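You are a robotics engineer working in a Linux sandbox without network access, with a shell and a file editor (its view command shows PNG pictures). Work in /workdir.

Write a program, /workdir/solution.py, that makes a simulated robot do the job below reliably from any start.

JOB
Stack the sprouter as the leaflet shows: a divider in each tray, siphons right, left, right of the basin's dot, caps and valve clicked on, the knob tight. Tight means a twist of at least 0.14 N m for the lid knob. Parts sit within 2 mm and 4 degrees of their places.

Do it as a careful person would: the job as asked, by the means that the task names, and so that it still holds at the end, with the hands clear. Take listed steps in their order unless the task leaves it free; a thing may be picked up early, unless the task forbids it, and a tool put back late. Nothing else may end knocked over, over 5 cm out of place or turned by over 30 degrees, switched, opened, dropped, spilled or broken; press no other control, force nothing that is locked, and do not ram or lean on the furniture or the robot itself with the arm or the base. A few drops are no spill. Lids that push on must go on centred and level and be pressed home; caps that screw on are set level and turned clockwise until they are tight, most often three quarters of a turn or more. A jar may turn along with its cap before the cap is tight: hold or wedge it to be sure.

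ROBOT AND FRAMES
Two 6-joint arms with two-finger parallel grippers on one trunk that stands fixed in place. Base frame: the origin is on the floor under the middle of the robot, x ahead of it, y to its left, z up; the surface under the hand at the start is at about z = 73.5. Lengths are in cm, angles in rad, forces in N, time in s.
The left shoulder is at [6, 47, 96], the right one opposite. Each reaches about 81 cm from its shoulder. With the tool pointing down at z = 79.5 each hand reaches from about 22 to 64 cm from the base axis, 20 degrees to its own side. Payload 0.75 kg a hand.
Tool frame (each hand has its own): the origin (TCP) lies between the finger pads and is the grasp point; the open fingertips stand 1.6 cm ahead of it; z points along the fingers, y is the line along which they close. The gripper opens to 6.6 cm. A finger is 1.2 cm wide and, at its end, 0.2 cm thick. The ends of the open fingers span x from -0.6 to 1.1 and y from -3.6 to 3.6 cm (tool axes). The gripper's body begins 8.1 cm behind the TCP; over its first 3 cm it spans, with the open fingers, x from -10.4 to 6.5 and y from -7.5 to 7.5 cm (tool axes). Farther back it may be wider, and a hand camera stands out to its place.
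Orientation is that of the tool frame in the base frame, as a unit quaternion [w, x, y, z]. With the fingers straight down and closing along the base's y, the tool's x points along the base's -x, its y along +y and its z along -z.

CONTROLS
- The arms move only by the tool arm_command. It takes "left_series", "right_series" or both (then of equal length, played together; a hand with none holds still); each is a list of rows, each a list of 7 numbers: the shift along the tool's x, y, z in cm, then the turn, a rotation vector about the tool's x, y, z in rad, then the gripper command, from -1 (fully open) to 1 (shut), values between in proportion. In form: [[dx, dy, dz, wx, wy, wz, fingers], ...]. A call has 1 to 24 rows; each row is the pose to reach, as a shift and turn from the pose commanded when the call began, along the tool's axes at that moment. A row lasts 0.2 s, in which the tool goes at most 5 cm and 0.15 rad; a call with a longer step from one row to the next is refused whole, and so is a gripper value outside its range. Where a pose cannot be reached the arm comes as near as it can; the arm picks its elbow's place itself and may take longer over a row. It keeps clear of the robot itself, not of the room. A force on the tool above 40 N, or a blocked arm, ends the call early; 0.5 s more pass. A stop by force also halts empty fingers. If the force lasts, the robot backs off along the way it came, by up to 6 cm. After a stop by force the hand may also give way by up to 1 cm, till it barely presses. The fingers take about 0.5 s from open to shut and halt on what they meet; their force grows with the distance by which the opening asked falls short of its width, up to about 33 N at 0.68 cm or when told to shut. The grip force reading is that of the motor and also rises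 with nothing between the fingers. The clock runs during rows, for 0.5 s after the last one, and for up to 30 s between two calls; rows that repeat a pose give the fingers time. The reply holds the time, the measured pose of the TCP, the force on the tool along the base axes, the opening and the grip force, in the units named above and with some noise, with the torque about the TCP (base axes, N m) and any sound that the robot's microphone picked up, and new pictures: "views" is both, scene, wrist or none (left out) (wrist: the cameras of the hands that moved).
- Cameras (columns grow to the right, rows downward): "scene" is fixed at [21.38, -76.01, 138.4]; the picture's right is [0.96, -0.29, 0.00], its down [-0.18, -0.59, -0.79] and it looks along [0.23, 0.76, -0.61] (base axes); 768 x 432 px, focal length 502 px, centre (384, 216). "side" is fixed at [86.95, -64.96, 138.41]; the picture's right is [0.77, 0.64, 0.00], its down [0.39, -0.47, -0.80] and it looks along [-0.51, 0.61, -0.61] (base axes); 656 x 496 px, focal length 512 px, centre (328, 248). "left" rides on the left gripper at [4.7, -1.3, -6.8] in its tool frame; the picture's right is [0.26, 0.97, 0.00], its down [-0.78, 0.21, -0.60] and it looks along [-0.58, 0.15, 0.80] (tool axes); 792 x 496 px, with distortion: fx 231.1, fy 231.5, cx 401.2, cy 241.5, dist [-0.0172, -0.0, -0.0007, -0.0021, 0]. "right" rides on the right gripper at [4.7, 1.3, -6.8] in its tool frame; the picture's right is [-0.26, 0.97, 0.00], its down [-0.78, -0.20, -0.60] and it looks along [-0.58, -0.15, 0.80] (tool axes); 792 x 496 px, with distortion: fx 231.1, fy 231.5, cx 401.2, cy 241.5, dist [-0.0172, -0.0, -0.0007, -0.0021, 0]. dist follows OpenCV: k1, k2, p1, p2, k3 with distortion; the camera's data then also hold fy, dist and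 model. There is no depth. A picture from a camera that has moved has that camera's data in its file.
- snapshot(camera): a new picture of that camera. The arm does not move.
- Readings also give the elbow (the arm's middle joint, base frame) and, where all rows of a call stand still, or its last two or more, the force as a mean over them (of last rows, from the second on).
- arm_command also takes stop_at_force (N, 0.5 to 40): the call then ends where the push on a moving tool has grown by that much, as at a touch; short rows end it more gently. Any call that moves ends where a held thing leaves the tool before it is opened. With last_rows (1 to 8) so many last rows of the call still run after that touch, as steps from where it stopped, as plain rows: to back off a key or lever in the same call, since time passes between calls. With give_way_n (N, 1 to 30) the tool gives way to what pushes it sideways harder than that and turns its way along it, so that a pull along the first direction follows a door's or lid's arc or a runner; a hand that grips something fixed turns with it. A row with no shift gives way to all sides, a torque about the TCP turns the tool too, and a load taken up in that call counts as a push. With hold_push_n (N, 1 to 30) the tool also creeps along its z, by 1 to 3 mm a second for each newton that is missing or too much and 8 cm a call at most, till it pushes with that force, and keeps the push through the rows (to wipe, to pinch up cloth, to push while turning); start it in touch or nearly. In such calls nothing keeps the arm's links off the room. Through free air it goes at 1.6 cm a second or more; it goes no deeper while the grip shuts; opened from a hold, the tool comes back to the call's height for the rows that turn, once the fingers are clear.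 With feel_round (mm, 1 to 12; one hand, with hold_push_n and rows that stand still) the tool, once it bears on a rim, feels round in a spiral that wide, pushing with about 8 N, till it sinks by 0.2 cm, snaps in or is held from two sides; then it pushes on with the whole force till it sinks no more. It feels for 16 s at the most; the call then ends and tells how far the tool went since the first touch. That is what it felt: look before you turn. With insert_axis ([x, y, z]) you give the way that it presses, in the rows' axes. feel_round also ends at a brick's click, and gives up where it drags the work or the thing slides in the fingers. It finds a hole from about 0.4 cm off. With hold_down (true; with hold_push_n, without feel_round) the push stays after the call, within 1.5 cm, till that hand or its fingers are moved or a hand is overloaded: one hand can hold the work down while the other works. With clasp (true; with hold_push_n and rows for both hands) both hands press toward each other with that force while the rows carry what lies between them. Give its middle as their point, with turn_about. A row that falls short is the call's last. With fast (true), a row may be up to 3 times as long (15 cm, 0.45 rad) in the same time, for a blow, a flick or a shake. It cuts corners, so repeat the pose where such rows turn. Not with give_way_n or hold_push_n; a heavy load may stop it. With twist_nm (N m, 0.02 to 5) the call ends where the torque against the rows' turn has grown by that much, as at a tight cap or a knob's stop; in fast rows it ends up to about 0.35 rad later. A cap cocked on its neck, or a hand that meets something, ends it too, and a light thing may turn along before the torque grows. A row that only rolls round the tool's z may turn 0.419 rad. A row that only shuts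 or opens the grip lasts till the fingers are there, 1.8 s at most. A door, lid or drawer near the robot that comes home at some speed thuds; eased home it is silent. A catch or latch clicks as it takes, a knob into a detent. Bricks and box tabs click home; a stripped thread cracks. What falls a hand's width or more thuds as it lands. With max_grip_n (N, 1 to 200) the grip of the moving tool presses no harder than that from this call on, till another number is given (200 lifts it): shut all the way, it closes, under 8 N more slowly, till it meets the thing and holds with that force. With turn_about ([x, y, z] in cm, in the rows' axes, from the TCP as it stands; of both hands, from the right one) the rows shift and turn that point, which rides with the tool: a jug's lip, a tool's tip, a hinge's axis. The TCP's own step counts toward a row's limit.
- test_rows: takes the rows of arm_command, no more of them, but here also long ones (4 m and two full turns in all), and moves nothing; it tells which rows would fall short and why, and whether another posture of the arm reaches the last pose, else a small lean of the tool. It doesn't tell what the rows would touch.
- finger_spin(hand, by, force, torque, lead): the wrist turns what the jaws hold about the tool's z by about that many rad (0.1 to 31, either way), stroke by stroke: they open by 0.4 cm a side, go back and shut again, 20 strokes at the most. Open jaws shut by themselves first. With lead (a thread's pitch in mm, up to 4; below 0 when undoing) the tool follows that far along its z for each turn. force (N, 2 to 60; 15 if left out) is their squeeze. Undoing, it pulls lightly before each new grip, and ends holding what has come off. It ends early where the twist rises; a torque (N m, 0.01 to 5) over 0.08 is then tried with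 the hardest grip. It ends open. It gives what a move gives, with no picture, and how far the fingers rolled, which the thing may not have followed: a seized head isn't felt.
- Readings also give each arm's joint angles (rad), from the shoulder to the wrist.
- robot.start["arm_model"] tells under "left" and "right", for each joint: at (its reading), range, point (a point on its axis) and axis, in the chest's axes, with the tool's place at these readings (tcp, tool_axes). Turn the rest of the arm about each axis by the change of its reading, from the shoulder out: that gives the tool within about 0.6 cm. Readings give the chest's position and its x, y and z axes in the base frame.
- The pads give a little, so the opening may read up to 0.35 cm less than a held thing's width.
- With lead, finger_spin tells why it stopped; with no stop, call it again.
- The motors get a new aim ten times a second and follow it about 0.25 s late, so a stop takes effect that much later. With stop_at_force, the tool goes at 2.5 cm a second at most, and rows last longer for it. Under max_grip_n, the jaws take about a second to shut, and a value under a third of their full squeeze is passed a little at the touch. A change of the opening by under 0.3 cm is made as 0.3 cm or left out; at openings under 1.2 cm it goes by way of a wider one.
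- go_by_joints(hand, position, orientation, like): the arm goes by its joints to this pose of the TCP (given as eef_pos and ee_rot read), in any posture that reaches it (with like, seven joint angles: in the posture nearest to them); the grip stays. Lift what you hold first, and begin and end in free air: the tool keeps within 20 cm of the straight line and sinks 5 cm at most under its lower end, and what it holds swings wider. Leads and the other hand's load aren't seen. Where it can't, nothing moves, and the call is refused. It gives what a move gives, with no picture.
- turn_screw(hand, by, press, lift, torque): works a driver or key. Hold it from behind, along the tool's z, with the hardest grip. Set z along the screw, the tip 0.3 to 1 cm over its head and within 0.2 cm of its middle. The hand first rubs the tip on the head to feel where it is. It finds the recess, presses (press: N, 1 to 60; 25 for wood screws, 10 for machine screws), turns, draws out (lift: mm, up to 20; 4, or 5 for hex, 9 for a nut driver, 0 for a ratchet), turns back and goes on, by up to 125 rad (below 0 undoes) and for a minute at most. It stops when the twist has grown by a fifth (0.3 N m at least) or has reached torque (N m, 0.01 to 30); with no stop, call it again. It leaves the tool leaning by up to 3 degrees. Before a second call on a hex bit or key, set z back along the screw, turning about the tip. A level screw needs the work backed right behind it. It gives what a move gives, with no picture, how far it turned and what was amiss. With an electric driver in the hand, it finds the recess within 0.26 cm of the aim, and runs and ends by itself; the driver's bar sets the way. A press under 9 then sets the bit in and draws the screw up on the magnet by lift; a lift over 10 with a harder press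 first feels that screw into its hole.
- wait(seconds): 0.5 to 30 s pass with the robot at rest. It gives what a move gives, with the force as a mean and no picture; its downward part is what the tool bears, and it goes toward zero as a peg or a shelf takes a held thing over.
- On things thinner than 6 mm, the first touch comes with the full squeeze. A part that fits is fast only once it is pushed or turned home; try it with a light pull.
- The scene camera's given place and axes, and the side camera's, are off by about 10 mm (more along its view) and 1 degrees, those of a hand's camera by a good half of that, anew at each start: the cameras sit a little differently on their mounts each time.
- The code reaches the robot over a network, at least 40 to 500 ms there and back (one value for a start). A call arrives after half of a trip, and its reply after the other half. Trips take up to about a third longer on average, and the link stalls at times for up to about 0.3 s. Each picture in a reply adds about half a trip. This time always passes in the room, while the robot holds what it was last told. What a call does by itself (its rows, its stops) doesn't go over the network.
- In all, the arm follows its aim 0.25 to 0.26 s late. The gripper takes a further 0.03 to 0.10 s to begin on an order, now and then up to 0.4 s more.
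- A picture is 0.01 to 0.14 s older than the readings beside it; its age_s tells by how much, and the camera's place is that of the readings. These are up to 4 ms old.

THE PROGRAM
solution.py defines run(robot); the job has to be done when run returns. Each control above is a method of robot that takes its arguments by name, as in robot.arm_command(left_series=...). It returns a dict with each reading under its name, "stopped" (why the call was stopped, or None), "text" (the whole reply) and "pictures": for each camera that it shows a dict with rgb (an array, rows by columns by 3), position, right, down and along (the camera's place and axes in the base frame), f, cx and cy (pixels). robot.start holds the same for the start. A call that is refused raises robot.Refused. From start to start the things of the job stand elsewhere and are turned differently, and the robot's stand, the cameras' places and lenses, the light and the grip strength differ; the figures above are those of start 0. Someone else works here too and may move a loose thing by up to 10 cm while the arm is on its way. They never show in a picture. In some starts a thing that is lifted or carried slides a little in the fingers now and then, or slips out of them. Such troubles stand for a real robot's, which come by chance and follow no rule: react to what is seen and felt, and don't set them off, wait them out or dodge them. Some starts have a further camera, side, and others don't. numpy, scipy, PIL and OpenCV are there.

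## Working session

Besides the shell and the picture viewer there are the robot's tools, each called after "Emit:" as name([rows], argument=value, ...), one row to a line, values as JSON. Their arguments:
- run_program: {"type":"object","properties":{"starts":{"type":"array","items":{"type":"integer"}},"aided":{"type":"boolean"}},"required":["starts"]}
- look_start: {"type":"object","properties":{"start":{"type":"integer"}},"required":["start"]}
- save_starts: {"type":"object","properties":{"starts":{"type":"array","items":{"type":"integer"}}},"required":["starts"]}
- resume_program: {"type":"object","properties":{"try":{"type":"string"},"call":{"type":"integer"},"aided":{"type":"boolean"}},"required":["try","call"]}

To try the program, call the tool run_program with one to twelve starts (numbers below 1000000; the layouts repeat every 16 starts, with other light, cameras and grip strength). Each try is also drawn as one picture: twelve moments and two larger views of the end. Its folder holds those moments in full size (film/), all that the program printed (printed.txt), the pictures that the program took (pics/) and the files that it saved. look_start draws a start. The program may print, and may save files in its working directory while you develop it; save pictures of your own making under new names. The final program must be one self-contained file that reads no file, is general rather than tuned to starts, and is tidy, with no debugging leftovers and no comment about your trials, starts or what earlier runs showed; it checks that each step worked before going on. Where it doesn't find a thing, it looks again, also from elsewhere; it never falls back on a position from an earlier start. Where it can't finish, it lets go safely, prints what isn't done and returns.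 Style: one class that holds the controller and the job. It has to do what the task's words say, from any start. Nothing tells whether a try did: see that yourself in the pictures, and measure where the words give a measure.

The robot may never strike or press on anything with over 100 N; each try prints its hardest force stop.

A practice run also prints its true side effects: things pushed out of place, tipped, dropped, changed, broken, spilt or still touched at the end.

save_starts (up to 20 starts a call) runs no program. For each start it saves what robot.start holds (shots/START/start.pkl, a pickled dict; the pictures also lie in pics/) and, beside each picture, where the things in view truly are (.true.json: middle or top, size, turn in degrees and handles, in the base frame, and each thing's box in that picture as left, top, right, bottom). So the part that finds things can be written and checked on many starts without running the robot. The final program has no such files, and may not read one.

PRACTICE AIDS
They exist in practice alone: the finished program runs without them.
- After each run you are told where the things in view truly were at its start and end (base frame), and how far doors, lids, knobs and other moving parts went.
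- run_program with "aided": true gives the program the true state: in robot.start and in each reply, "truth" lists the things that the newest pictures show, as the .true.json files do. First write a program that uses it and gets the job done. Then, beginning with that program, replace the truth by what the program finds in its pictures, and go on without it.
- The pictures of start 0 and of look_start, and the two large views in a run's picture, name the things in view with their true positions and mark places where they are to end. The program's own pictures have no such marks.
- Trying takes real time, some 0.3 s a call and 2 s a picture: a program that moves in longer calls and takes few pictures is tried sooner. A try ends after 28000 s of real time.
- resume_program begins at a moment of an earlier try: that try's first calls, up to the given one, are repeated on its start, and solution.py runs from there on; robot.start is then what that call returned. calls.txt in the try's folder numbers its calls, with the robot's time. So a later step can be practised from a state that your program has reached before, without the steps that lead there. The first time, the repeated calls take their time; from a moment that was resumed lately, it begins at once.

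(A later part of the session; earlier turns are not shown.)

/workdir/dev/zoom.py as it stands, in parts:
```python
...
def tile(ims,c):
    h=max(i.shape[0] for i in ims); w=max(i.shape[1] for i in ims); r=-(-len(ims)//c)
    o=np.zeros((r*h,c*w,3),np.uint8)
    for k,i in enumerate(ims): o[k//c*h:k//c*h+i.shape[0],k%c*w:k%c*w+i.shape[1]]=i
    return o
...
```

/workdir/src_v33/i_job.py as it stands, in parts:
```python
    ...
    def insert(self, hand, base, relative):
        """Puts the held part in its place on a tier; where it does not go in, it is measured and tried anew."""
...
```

```bash
cd /workdir; cmp solution.py fin/solution_v33.txt && echo same; ls runs/033_start214 runs/033_start214/film | head -40; head -c 900 runs/033_start214/calls.txt; echo; tail -n 12 runs/033_start214/calls.txt | cut -c1-260; grep -il "thud\|left the tool\|crack" runs/033_*/*.txt; grep -c "" runs/033_*/printed.txt
```

```text
same
runs/033_start214:
calls.txt
film
film.png
pics
printed.txt
solution.py

runs/033_start214/film:
00_0s.png
01_41s.png
02_87s.png
03_157s.png
04_226s.png
05_318s.png
06_444s.png
07_612s.png
08_798s.png
09_981s.png
10_1147s.png
11_1327s.png
1 2.5 s go_by_joints
2 4.1 s go_by_joints
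3 5.9 s arm_command
4 7.7 s arm_command
5 9.6 s arm_command
6 12.5 s arm_command
7 14.4 s arm_command
8 16.3 s arm_command
9 20.0 s arm_command
10 21.9 s arm_command
11 23.8 s arm_command
12 25.6 s arm_command
13 28.5 s arm_command
14 30.4 s arm_command
15 32.3 s arm_command
16 36.0 s arm_command
17 40.8 s arm_command
18 45.7 s arm_command
19 48.3 s arm_command
20 52.4 s arm_command
21 55.3 s arm_command
22 60.3 s arm_command
23 62.0 s arm_command
24 66.9 s arm_command
25 69.8 s arm_command
26 74.8 s arm_command
27 77.5 s arm_command
28 81.7 s arm_command
29 86.6 s arm_command
30 89.0 s arm_command
31 93.3 s arm_command
32 96.0 s arm_command
33 101.0 s arm_command
34 102.9 s arm_command
35 107.8 s arm_command
36 109.0 s arm_command
37 111.9 s arm_command
38 116.8 s arm_command
39 119.3 s arm_command
40 130.7 s arm_command
41 133.7 s arm_command
4
549 1305.0 s arm_command
550 1306.1 s arm_command
551 1307.3 s arm_command
552 1308.5 s arm_command
553 1309.6 s arm_command
554 1311.2 s arm_command
555 1313.8 s arm_command
556 1315.4 s arm_command
557 1317.0 s arm_command
558 1318.6 s arm_command
559 1323.5 s arm_command
560 1327.0 s arm_command
runs/033_start201/printed.txt:0
runs/033_start203/printed.txt:0
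runs/033_start206/printed.txt:0
runs/033_start207/printed.txt:0
runs/033_start208/printed.txt:1
runs/033_start209/printed.txt:0
runs/033_start210/printed.txt:1
runs/033_start211/printed.txt:0
runs/033_start212/printed.txt:1
runs/033_start213/printed.txt:0
runs/033_start214/printed.txt:2
runs/033_start215/printed.txt:0
```

View /workdir/runs/033_start214/film.png

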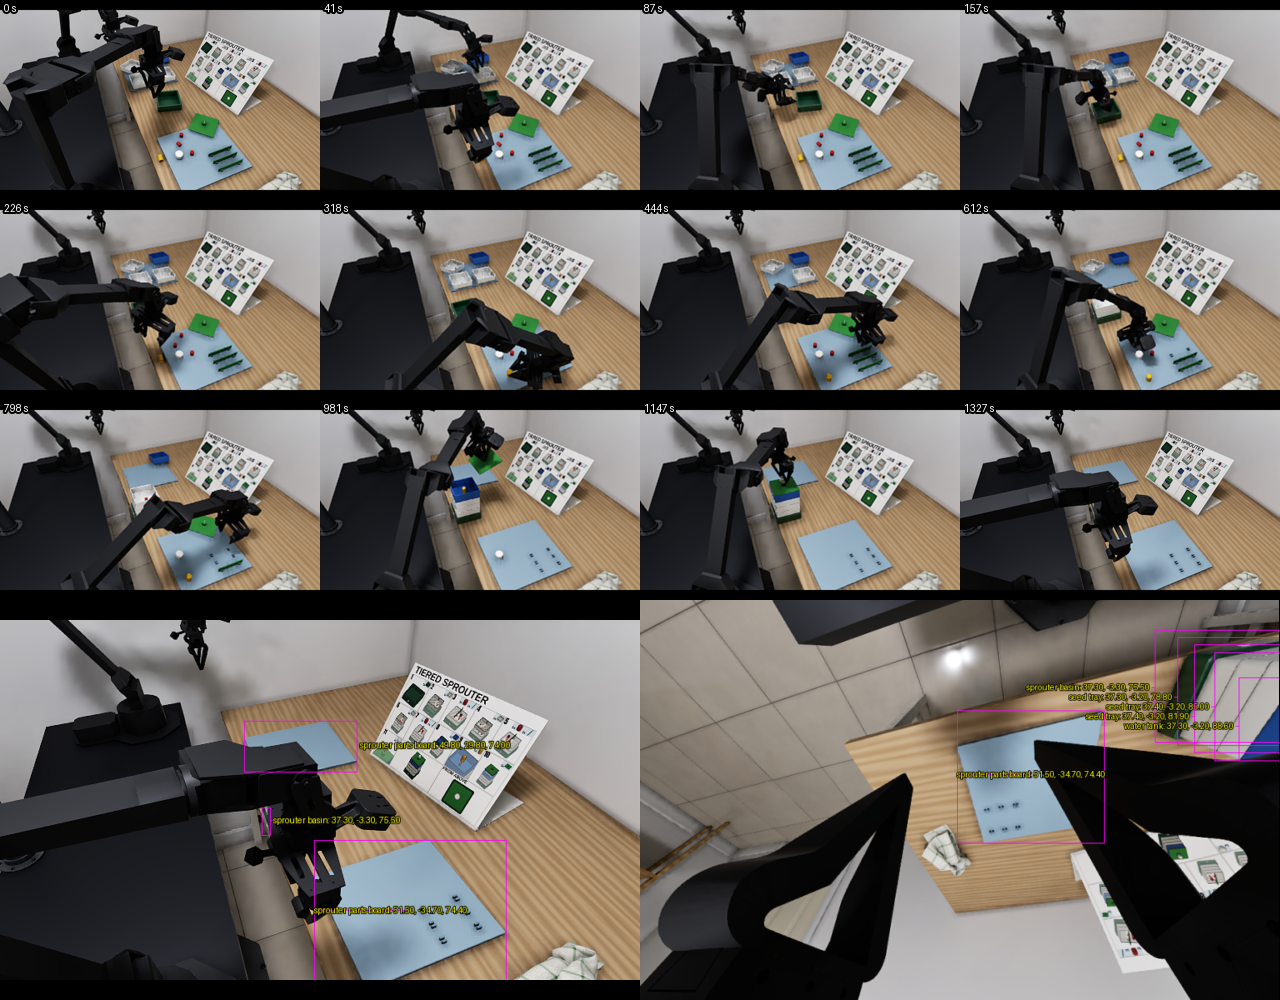

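```bash
cd /workdir; ls runs/033_start214/pics | grep png | wc -l; ls runs/033_start214/pics | grep png | sed -n '28,75p' | tr '\n' ' '; cat > dev/sheet.py <<'E'
import sys,glob,cv2,numpy as np
sys.path.insert(0,'/workdir/dev'); from zoom import tile
fs=[f for f in sorted(glob.glob(f'/workdir/runs/{sys.argv[1]}/pics/*.png')) if int(sys.argv[2])<=int(f.split('/')[-1].split('_')[0])<=int(sys.argv[3])]
w=int(sys.argv[4]) if len(sys.argv)>4 else 260; ims=[]
for f in fs:
    im=cv2.resize(cv2.imread(f)[:400,150:650],(w,int(w*.8)),interpolation=cv2.INTER_AREA); cv2.putText(im,f.split('/')[-1][:-4],(3,14),0,.5,(0,0,255),2); ims.append(im)
cv2.imwrite('/workdir/v/a.png',tile(ims,1560//w)); print(len(ims))
E
python3 dev/sheet.py 033_start214 33 68
```

```text
190
048_right.png 051_right.png 052_right.png 058_right.png 059_right.png 062_right.png 073_right.png 074_right.png 075_right.png 076_right.png 079_right.png 080_right.png 083_right.png 090_right.png 092_right.png 101_right.png 102_right.png 103_right.png 104_right.png 106_right.png 108_right.png 110_right.png 111_right.png 112_right.png 115_right.png 122_right.png 123_right.png 130_right.png 131_right.png 134_right.png 135_right.png 137_right.png 145_right.png 147_right.png 156_left.png 158_left.png 160_left.png 164_left.png 165_left.png 167_left.png 169_left.png 175_left.png 176_left.png 180_right.png 181_right.png 183_right.png 188_right.png 189_right.png 12
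```

View /workdir/v/a.png

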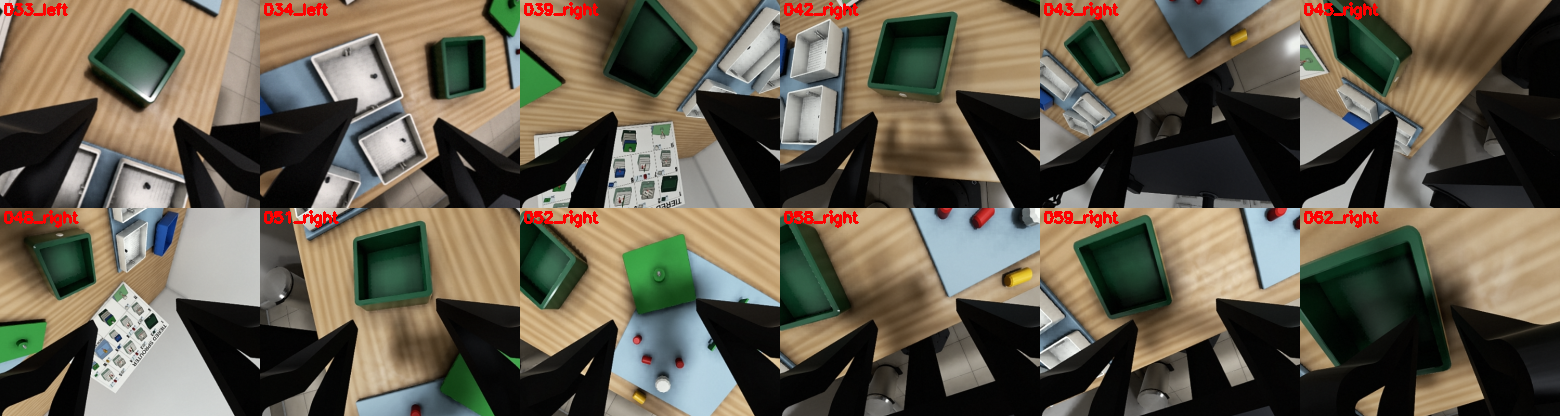

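```bash
cd /workdir; python3 dev/sheet.py 033_start214 100 177
```

```text
28
```

View /workdir/v/a.png

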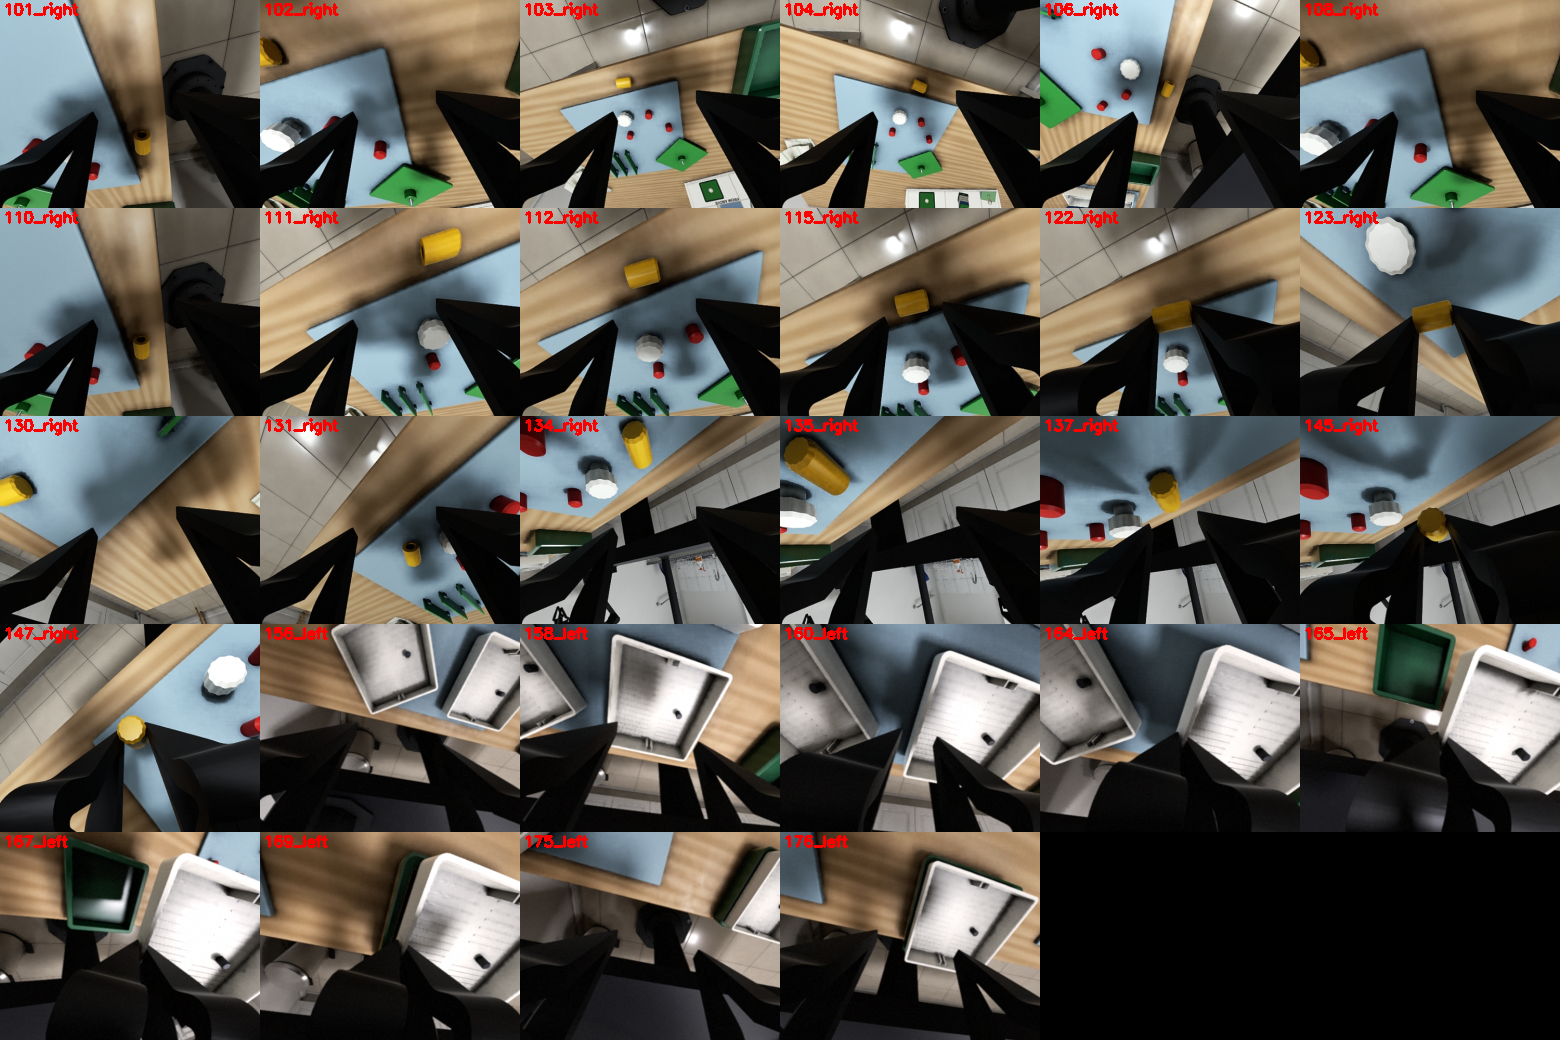

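```bash
cd /workdir; for s in 214 208 210 212; do echo $s; ls runs/033_start$s/pics | grep png | sed 's/.png//; s/_left/L/; s/_right/r/' | tail -n +28 | tr '\n' ' '; echo; done
```

```text
214
048r 051r 052r 058r 059r 062r 073r 074r 075r 076r 079r 080r 083r 090r 092r 101r 102r 103r 104r 106r 108r 110r 111r 112r 115r 122r 123r 130r 131r 134r 135r 137r 145r 147r 156L 158L 160L 164L 165L 167L 169L 175L 176L 180r 181r 183r 188r 189r 190r 192r 207r 208r 211r 218r 219r 220r 222r 232r 233r 236L 238L 240L 246L 248L 249L 252L 258L 259L 264r 265r 267r 272r 273r 274r 276r 284r 285r 287r 288r 290r 294r 295r 296r 298r 308r 309r 312r 317r 318r 319r 321r 331r 332r 336L 337L 339L 343L 346L 347L 349L 357L 358L 361r 362r 365r 369r 370r 371r 373r 382r 384r 386r 393r 395r 396r 398r 407r 408r 411L 412L 414L 419L 421L 422L 424L 431L 432L 435r 436r 438r 442r 443r 444r 446r 457r 458r 461r 466r 469r 471r 473r 478r 479r 480r 481r 483r 486r 488r 489r 491r 500r 501r 504r 505r 507r 524r 537r 554r 567r 581r 591r 614r 615r 
208
049r 052r 054r 060L 061L 064L 068L 070L 077L 079L 081L 085L 087L 089L 093L 094L 096L 108L 109L 113r 115r 117r 118r 120r 127r 129r 136r 137r 138r 141r 146r 147r 154r 155r 157r 158r 160r 164r 167r 177L 178L 180L 183L 186L 187L 189L 199L 200L 205r 206r 208r 215r 216r 218r 220r 234r 235r 237r 244r 246r 248r 250r 258r 259r 263L 264L 266L 273L 276L 277L 279L 285L 286L 291r 292r 294r 299r 302r 304r 306r 315r 316r 318r 325r 327r 328r 330r 337r 338r 342L 343L 345L 351L 353L 354L 356L 363L 364L 367r 368r 371r 378r 379r 380r 382r 398r 399r 401r 404r 406r 407r 409r 417r 418r 422L 423L 425L 432L 434L 435L 437L 447L 448L 452r 453r 455r 459r 460r 461r 463r 477L 478L 480L 486L 488L 489L 492L 497L 498L 502r 503r 505r 512r 516r 517r 519r 527r 528r 531r 532r 534r 549r 564r 578r 592r 604r 617r 640r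 641r 
210
046r 049r 051r 057r 058r 061r 073r 074r 075r 076r 078r 079r 081r 089r 091r 098r 099r 100r 102r 104r 112r 116r 126L 127L 130L 133L 134L 135L 138L 139L 141L 145L 147L 148L 151L 160L 161L 165r 166r 168r 176r 177r 178r 181r 194r 195r 197r 202r 203r 204r 207r 215r 216r 219L 220L 222L 229L 232L 233L 235L 244L 245L 249r 250r 252r 256r 259r 260r 262r 272r 274r 276r 279r 281r 282r 284r 295r 296r 299L 300L 303L 306L 308L 309L 311L 316L 317L 321r 322r 325r 328r 329r 331r 333r 344r 345r 347r 355r 357r 358r 360r 369r 370r 374L 375L 377L 384L 386L 387L 390L 398L 399L 402r 403r 405r 412r 414r 415r 417r 428r 429r 431r 438r 440r 441r 443r 450r 451r 453r 454r 457r 462r 464r 465r 467r 473r 474r 477r 479r 481r 494r 508r 525r 541r 556r 569r 593r 594r 
212
046r 049r 051r 057L 058L 060L 073L 074L 078r 081r 082r 083r 086r 094r 096r 106L 107L 109L 116L 118L 120L 122L 128L 129L 134r 135r 137r 145r 146r 147r 149r 160r 162r 164r 168r 171r 172r 174r 183r 184r 187L 189L 191L 194L 196L 198L 200L 206L 207L 212r 213r 215r 219r 222r 223r 225r 235r 236r 238r 242r 245r 246r 248r 258r 259r 263L 264L 266L 274L 276L 277L 279L 286L 287L 292r 293r 295r 299r 300r 302r 304r 318r 320r 322r 327r 329r 330r 332r 342r 343r 346L 347L 349L 353L 356L 357L 359L 367L 368L 372r 373r 376r 381r 382r 383r 385r 396r 398r 400r 404r 405r 406r 408r 416r 417r 418r 419r 422r 423r 424r 425r 427r 428r 430r 434r 437r 443r 445r 447r 448r 450r 453r 455r 463r 464r 466r 473r 475r 476r 478r 485r 486r 489r 490r 492r 506r 522r 536r 552r 564r 578r 600r 601r 
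```

```bash
cd /workdir; cat > /tmp/a.py <<'E'
import sys,glob,cv2,numpy as np
sys.path.insert(0,'/workdir/dev'); from zoom import tile
ims=[]; w=258
for s,ns in ((214,(249,252,258,259,264,265)),(208,(52,60,61,64,68,70)),(210,(116,126,127,130,133,134)),(210,(135,138,139,141,145,147)),(212,(422,423,424,425,427,428)),(212,(434,437,443,445,447,448))):
    for n in ns:
        f=glob.glob(f'/workdir/runs/033_start{s}/pics/{n:03d}_*.png')[0]
        im=cv2.resize(cv2.imread(f),(w,162),interpolation=cv2.INTER_AREA); cv2.putText(im,f'{s}:{n}',(3,14),0,.5,(0,0,255),2); ims.append(im)
cv2.imwrite('/workdir/v/a.png',tile(ims,6))
E
python3 /tmp/a.py
```

```text
(no output)
```

View /workdir/v/a.png

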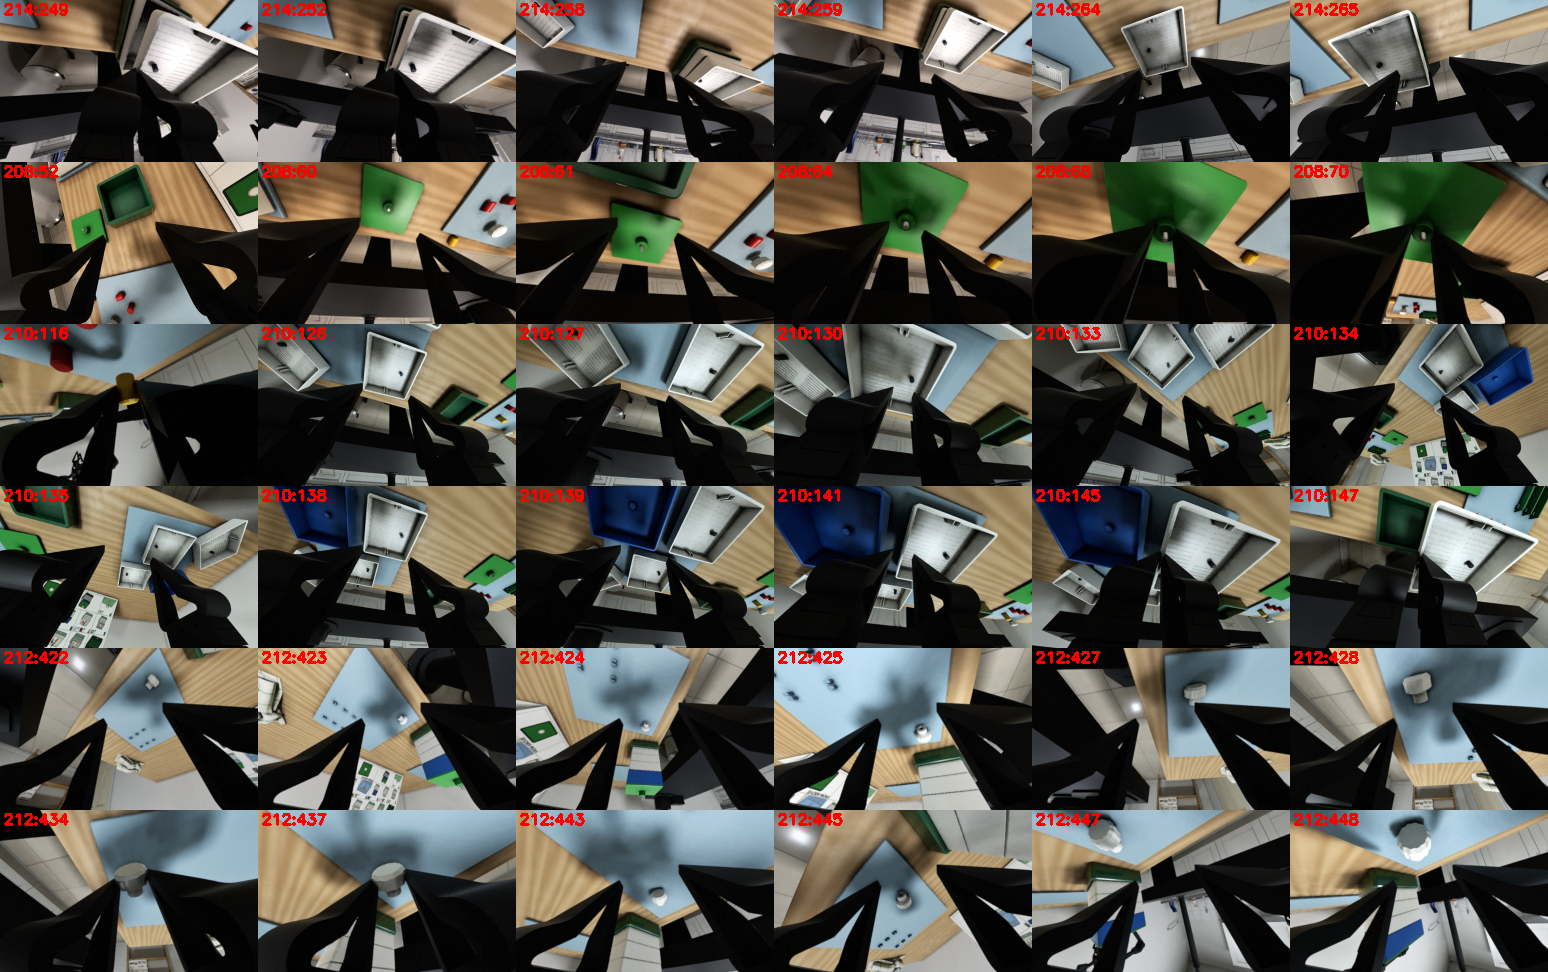

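```bash
cd /workdir; cat > /tmp/a.py <<'E'
import sys,glob,cv2,numpy as np
sys.path.insert(0,'/workdir/dev'); from zoom import tile
ims=[]; w=310
for s,ns in ((212,(372,373,376,396,398)),(212,(400,404,405,406,408)),(212,(416,417,418,419,422)),(208,(77,79,81,85,87))):
    for n in ns:
        f=glob.glob(f'/workdir/runs/033_start{s}/pics/{n:03d}_*.png')[0]
        im=cv2.resize(cv2.imread(f),(w,194),interpolation=cv2.INTER_AREA); cv2.putText(im,f'{s}:{n}',(3,14),0,.5,(0,0,255),2); ims.append(im)
cv2.imwrite('/workdir/v/a.png',tile(ims,5))
E
python3 /tmp/a.py
```

```text
(no output)
```

View /workdir/v/a.png

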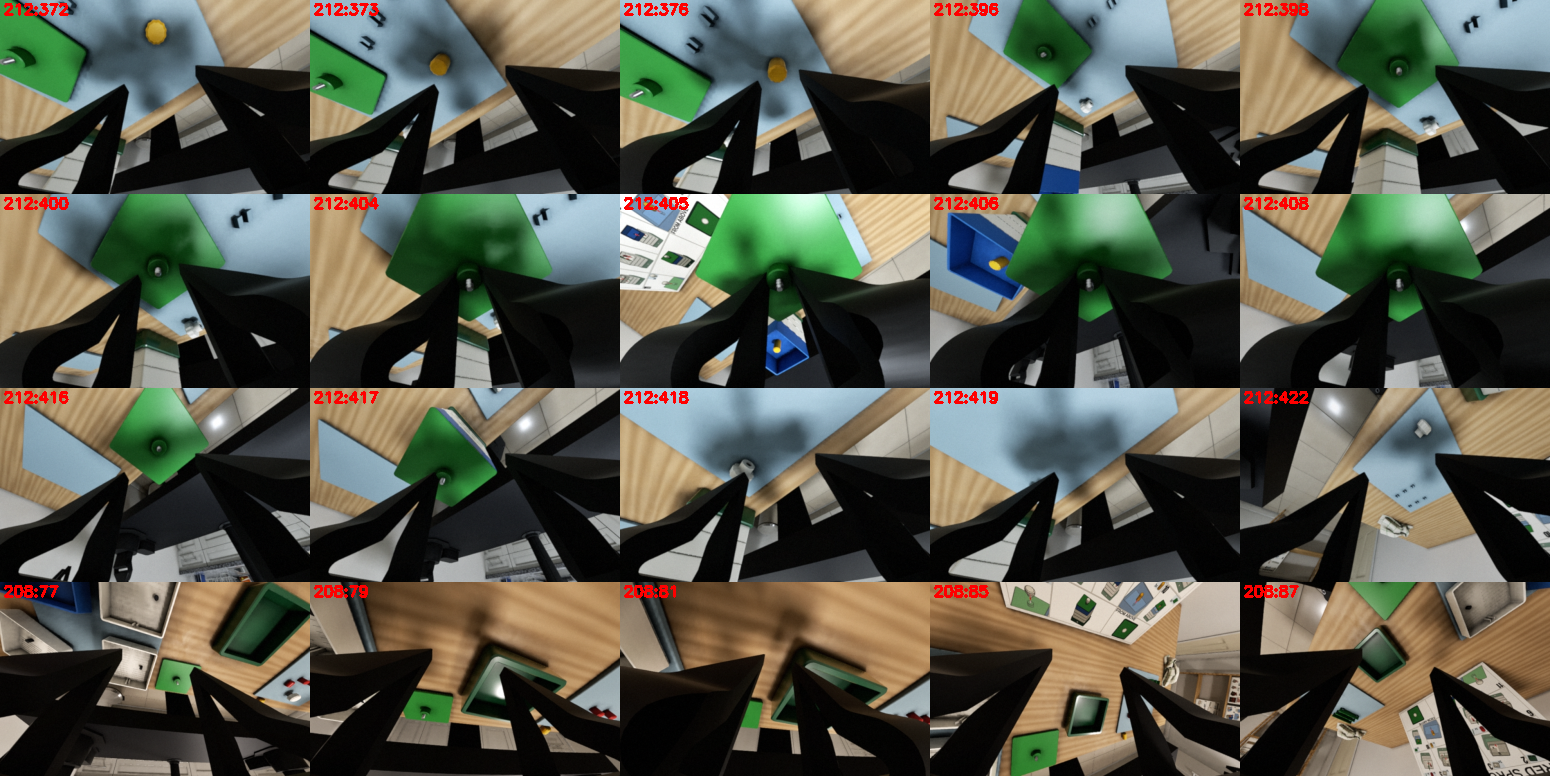

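View /workdir/runs/033_start212/film.png

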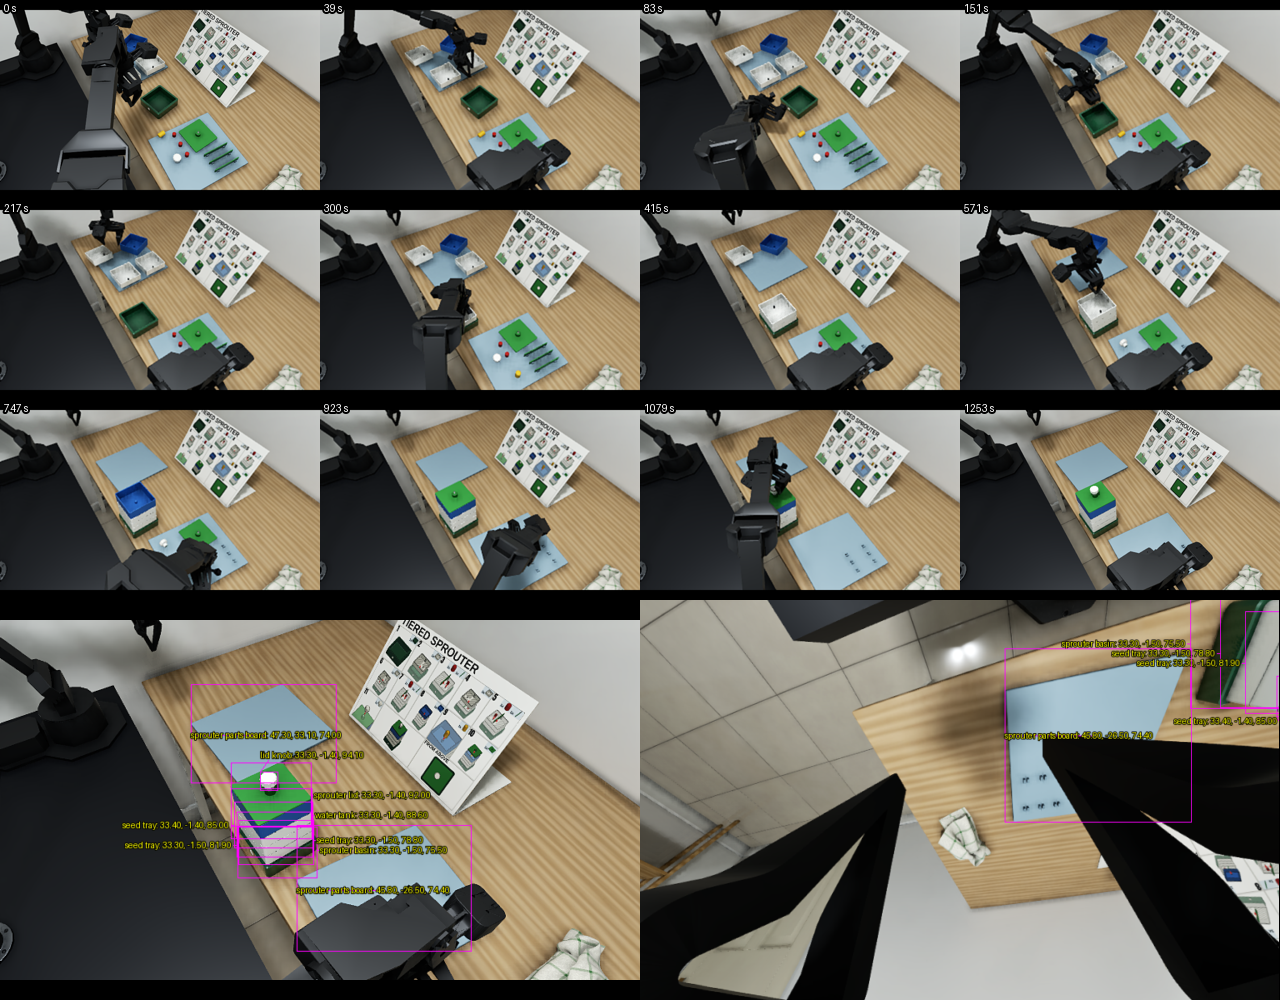

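```bash
cd /workdir; cat > /tmp/a.py <<'E'
import sys,glob,cv2,numpy as np
sys.path.insert(0,'/workdir/dev'); from zoom import tile
ims=[]; w=310
for s,ns in ((212,(134,135,137,145,146)),(212,(160,162,164,168,171)),(212,(212,213,215,219,222)),(212,(235,236,238,242,245)),(212,(292,293,295,299,300))):
    for n in ns:
        f=glob.glob(f'/workdir/runs/033_start{s}/pics/{n:03d}_*.png')[0]
        im=cv2.resize(cv2.imread(f),(w,194),interpolation=cv2.INTER_AREA); cv2.putText(im,f'{s}:{n}',(3,14),0,.5,(0,0,255),2); ims.append(im)
cv2.imwrite('/workdir/v/a.png',tile(ims,5))
E
python3 /tmp/a.py; ls runs/033_start212/film
```

```text
00_0s.png
01_39s.png
02_83s.png
03_151s.png
04_217s.png
05_300s.png
06_415s.png
07_571s.png
08_747s.png
09_923s.png
10_1079s.png
11_1253s.png
```

View /workdir/v/a.png

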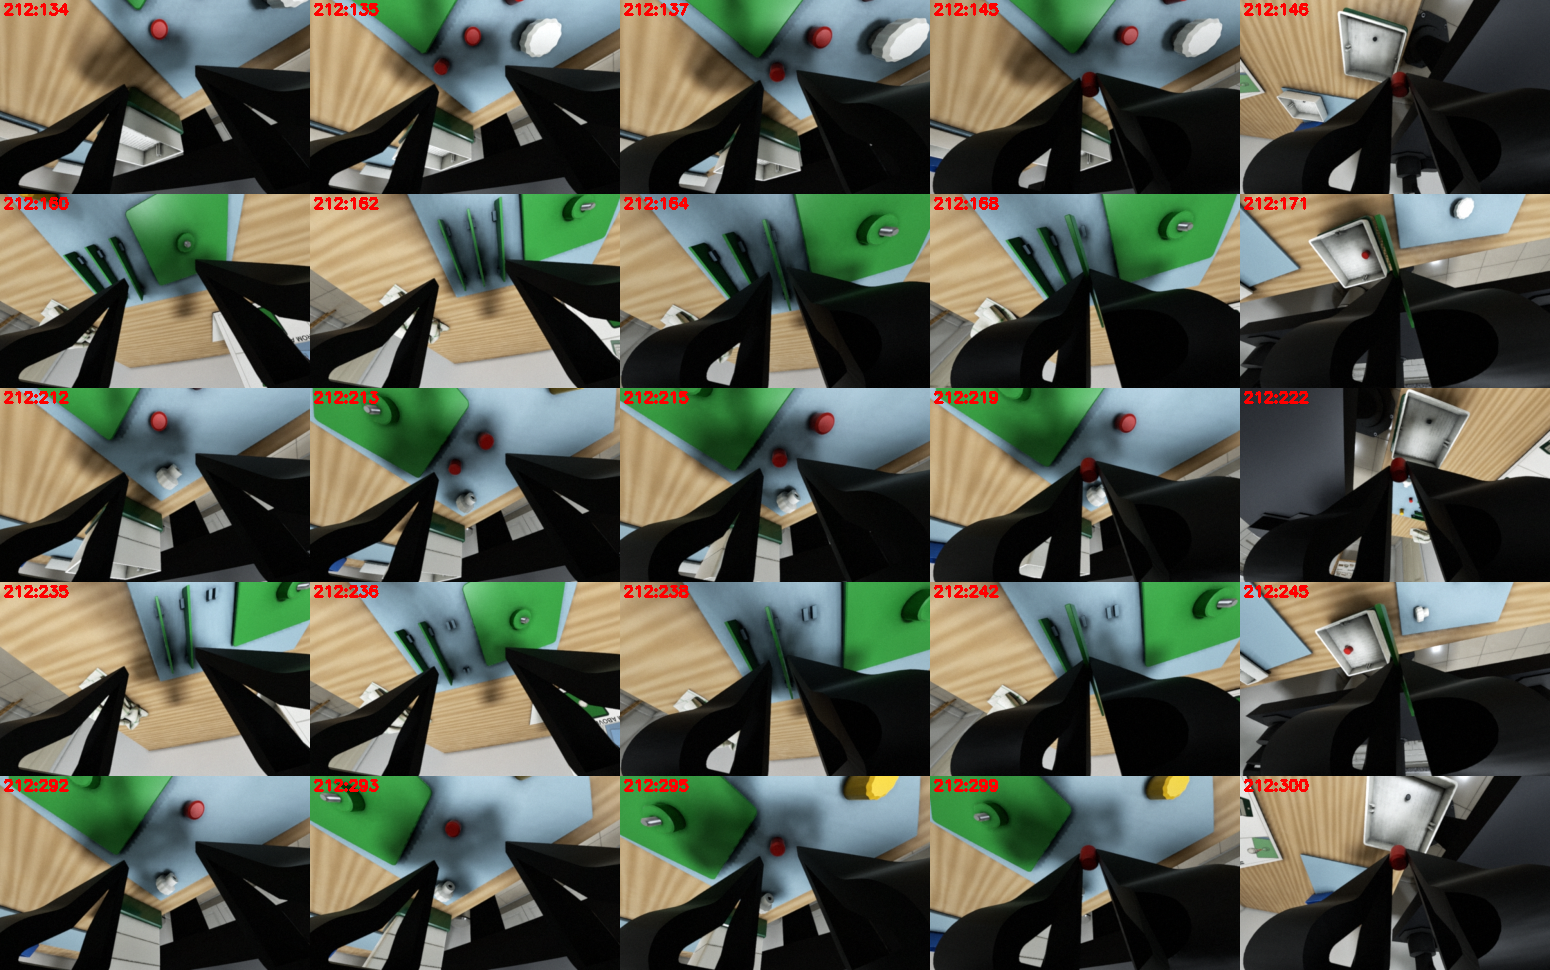

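```bash
cd /workdir && cmp solution.py fin/solution_v33.txt && echo SAME && wc -l solution.py && python3 -c "import ast;ast.parse(open('solution.py').read());print('parses')" && ls -d runs/033* && ls runs/033_start212 && ls runs/033_start212/pics | sed -n '1,2000p' | grep png | awk -F_ '$1>=168 && $1<=215' | tr '\n' ' ' && cat runs/033_start212/printed.txt | tail -30
```

```text
SAME
1788 solution.py
parses
runs/033_start201
runs/033_start203
runs/033_start206
runs/033_start207
runs/033_start208
runs/033_start209
runs/033_start210
runs/033_start211
runs/033_start212
runs/033_start213
runs/033_start214
runs/033_start215
calls.txt
film
film.png
pics
printed.txt
solution.py
168_right.png 171_right.png 172_right.png 174_right.png 183_right.png 184_right.png 187_left.png 189_left.png 191_left.png 194_left.png 196_left.png 198_left.png 200_left.png 206_left.png 207_left.png 212_right.png 213_right.png 215_right.png Mishap: the knob is not where it was
```

```bash
cd /workdir && grep -nE "open\(|pickle|imwrite|imread|np\.load|np\.save|truth|debug|TODO" solution.py | head; grep -nE "^class |^def " solution.py; sed -n 1,40p solution.py
```

```text
20:class Record:
27:def rot(vector):
31:def turn_of(matrix):
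35:def frame(place=(0, 0, 0), axes=None):
43:def spun(angle, axis=2):
52:def pose_of(step):
56:def step_of(pose):
60:def carried(pose, points):
64:def raised(pose, height):
68:def unit(vectors):
72:def heading(vector):
76:def tilt_of(pose):
80:def turns(pose, count):
84:def round_pose(place, axis):
106:def link_poses(hand, joints):
117:def tool_pose(hand, joints):
121:def joints_for(hand, pose):
138:def jacobian(hand, joints, point):
144:def weight_torques(hand, joints):
154:def lag_of(hand, joints, ways, push=0.):
160:def strain_of(joints):
168:def reaches(pose):
173:def leaning(place, yaw=0., lean=0., towards=0.):
178:def square(half, z, corner=.6):
185:def rings(*profile):
191:def block(xs, ys, zs):
195:def box(outer, inner, height, floor):
203:def rim_edges(height):
210:def round_edges(*profile):
289:def cells_of(points):
294:def usual_mount(hand):
301:def pixels(lens, points):
312:def sampled(image, places, border=cv2.BORDER_REPLICATE):
319:def outline(points, count):
333:def corners(kind):
338:def hand_points(opening):
351:def gap_between(points, parts):
364:def overlaps(kind, pose, parts):
404:class Mishap(Exception):
408:class Sprouter:
1783:def run(robot):
"""Stacks the tiered sprouter with two arms, guided by the hand cameras."""
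from functools import lru_cache
from itertools import islice, product
from operator import itemgetter

import cv2
import numpy as np
from scipy.optimize import least_squares
from scipy.spatial.transform import Rotation

DEG = np.pi / 180
HANDS = ('left', 'right')
SIDE = {'left': 1, 'right': -1}
UP = np.array([0., 0., 1.])
inv = np.linalg.inv
norm = np.linalg.norm
first = itemgetter(0)


class Record:
    """A bundle of named values."""

    def __init__(self, **values):
        vars(self).update(values)


def rot(vector):
    return cv2.Rodrigues(np.array(vector, float))[0]


def turn_of(matrix):
    return cv2.Rodrigues(matrix[:3, :3])[0][:, 0]


def frame(place=(0, 0, 0), axes=None):
    pose = np.eye(4)
    pose[:3, 3] = place
    if axes is not None:
        pose[:3, :3] = axes
    return pose
```

```bash
cd /workdir && python3 - <<'E'
import cv2, numpy as np
names="171_right 172_right 174_right 183_right 184_right 187_left 189_left 194_left 200_left 207_left 212_right 213_right".split()
ims=[]
for n in names:
    im=cv2.imread(f'runs/033_start212/pics/{n}.png')
    im=cv2.resize(im,(594,372))
    cv2.putText(im,n,(8,24),cv2.FONT_HERSHEY_SIMPLEX,.8,(0,0,255),2)
    ims.append(im)
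sheet=np.vstack([np.hstack(ims[i:i+3]) for i in range(0,12,3)])
cv2.imwrite('/tmp/knob212.png',sheet)
E
sed -n '168,216p' runs/033_start212/calls.txt | cut -c1-160; for d in runs/033_start*; do echo "$d: $(cat $d/printed.txt | tr '\n' '|')"; done
```

```text
168 406.1 s arm_command
169 407.9 s arm_command
170 409.9 s arm_command
171 414.7 s arm_command
172 418.2 s arm_command
173 423.0 s arm_command
174 425.4 s arm_command
175 427.0 s arm_command
176 428.4 s arm_command
177 430.3 s arm_command
178 432.3 s arm_command
179 433.6 s arm_command
180 435.1 s arm_command
181 437.2 s arm_command
182 442.1 s arm_command
183 446.6 s arm_command
184 448.9 s arm_command
185 450.8 s arm_command
186 452.7 s arm_command
187 454.5 s arm_command
188 455.8 s arm_command
189 457.1 s arm_command
190 458.6 s arm_command
191 460.1 s arm_command
192 461.3 s arm_command
193 462.8 s arm_command
194 465.1 s arm_command
195 469.4 s arm_command
196 471.2 s arm_command
197 472.9 s arm_command
198 474.5 s arm_command
199 476.5 s arm_command
200 477.8 s arm_command
201 479.3 s arm_command
202 481.4 s arm_command
203 486.2 s arm_command
204 490.1 s arm_command
205 492.3 s arm_command
206 494.2 s arm_command
207 496.1 s arm_command
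208 497.5 s arm_command
209 498.8 s arm_command
210 500.1 s arm_command
211 501.9 s arm_command
212 503.6 s arm_command
213 505.1 s arm_command
214 506.4 s arm_command
215 507.9 s arm_command
216 510.1 s arm_command
runs/033_start201: 
runs/033_start203: 
runs/033_start206: 
runs/033_start207: 
runs/033_start208: Mishap: the basin is not where it was|
runs/033_start209: 
runs/033_start210: Mishap: the tray is not where it was|
runs/033_start211: 
runs/033_start212: Mishap: the knob is not where it was|
runs/033_start213: 
runs/033_start214: Mishap: the valve is not where it was|Mishap: the tray does not sit in its place|
runs/033_start215: 
```

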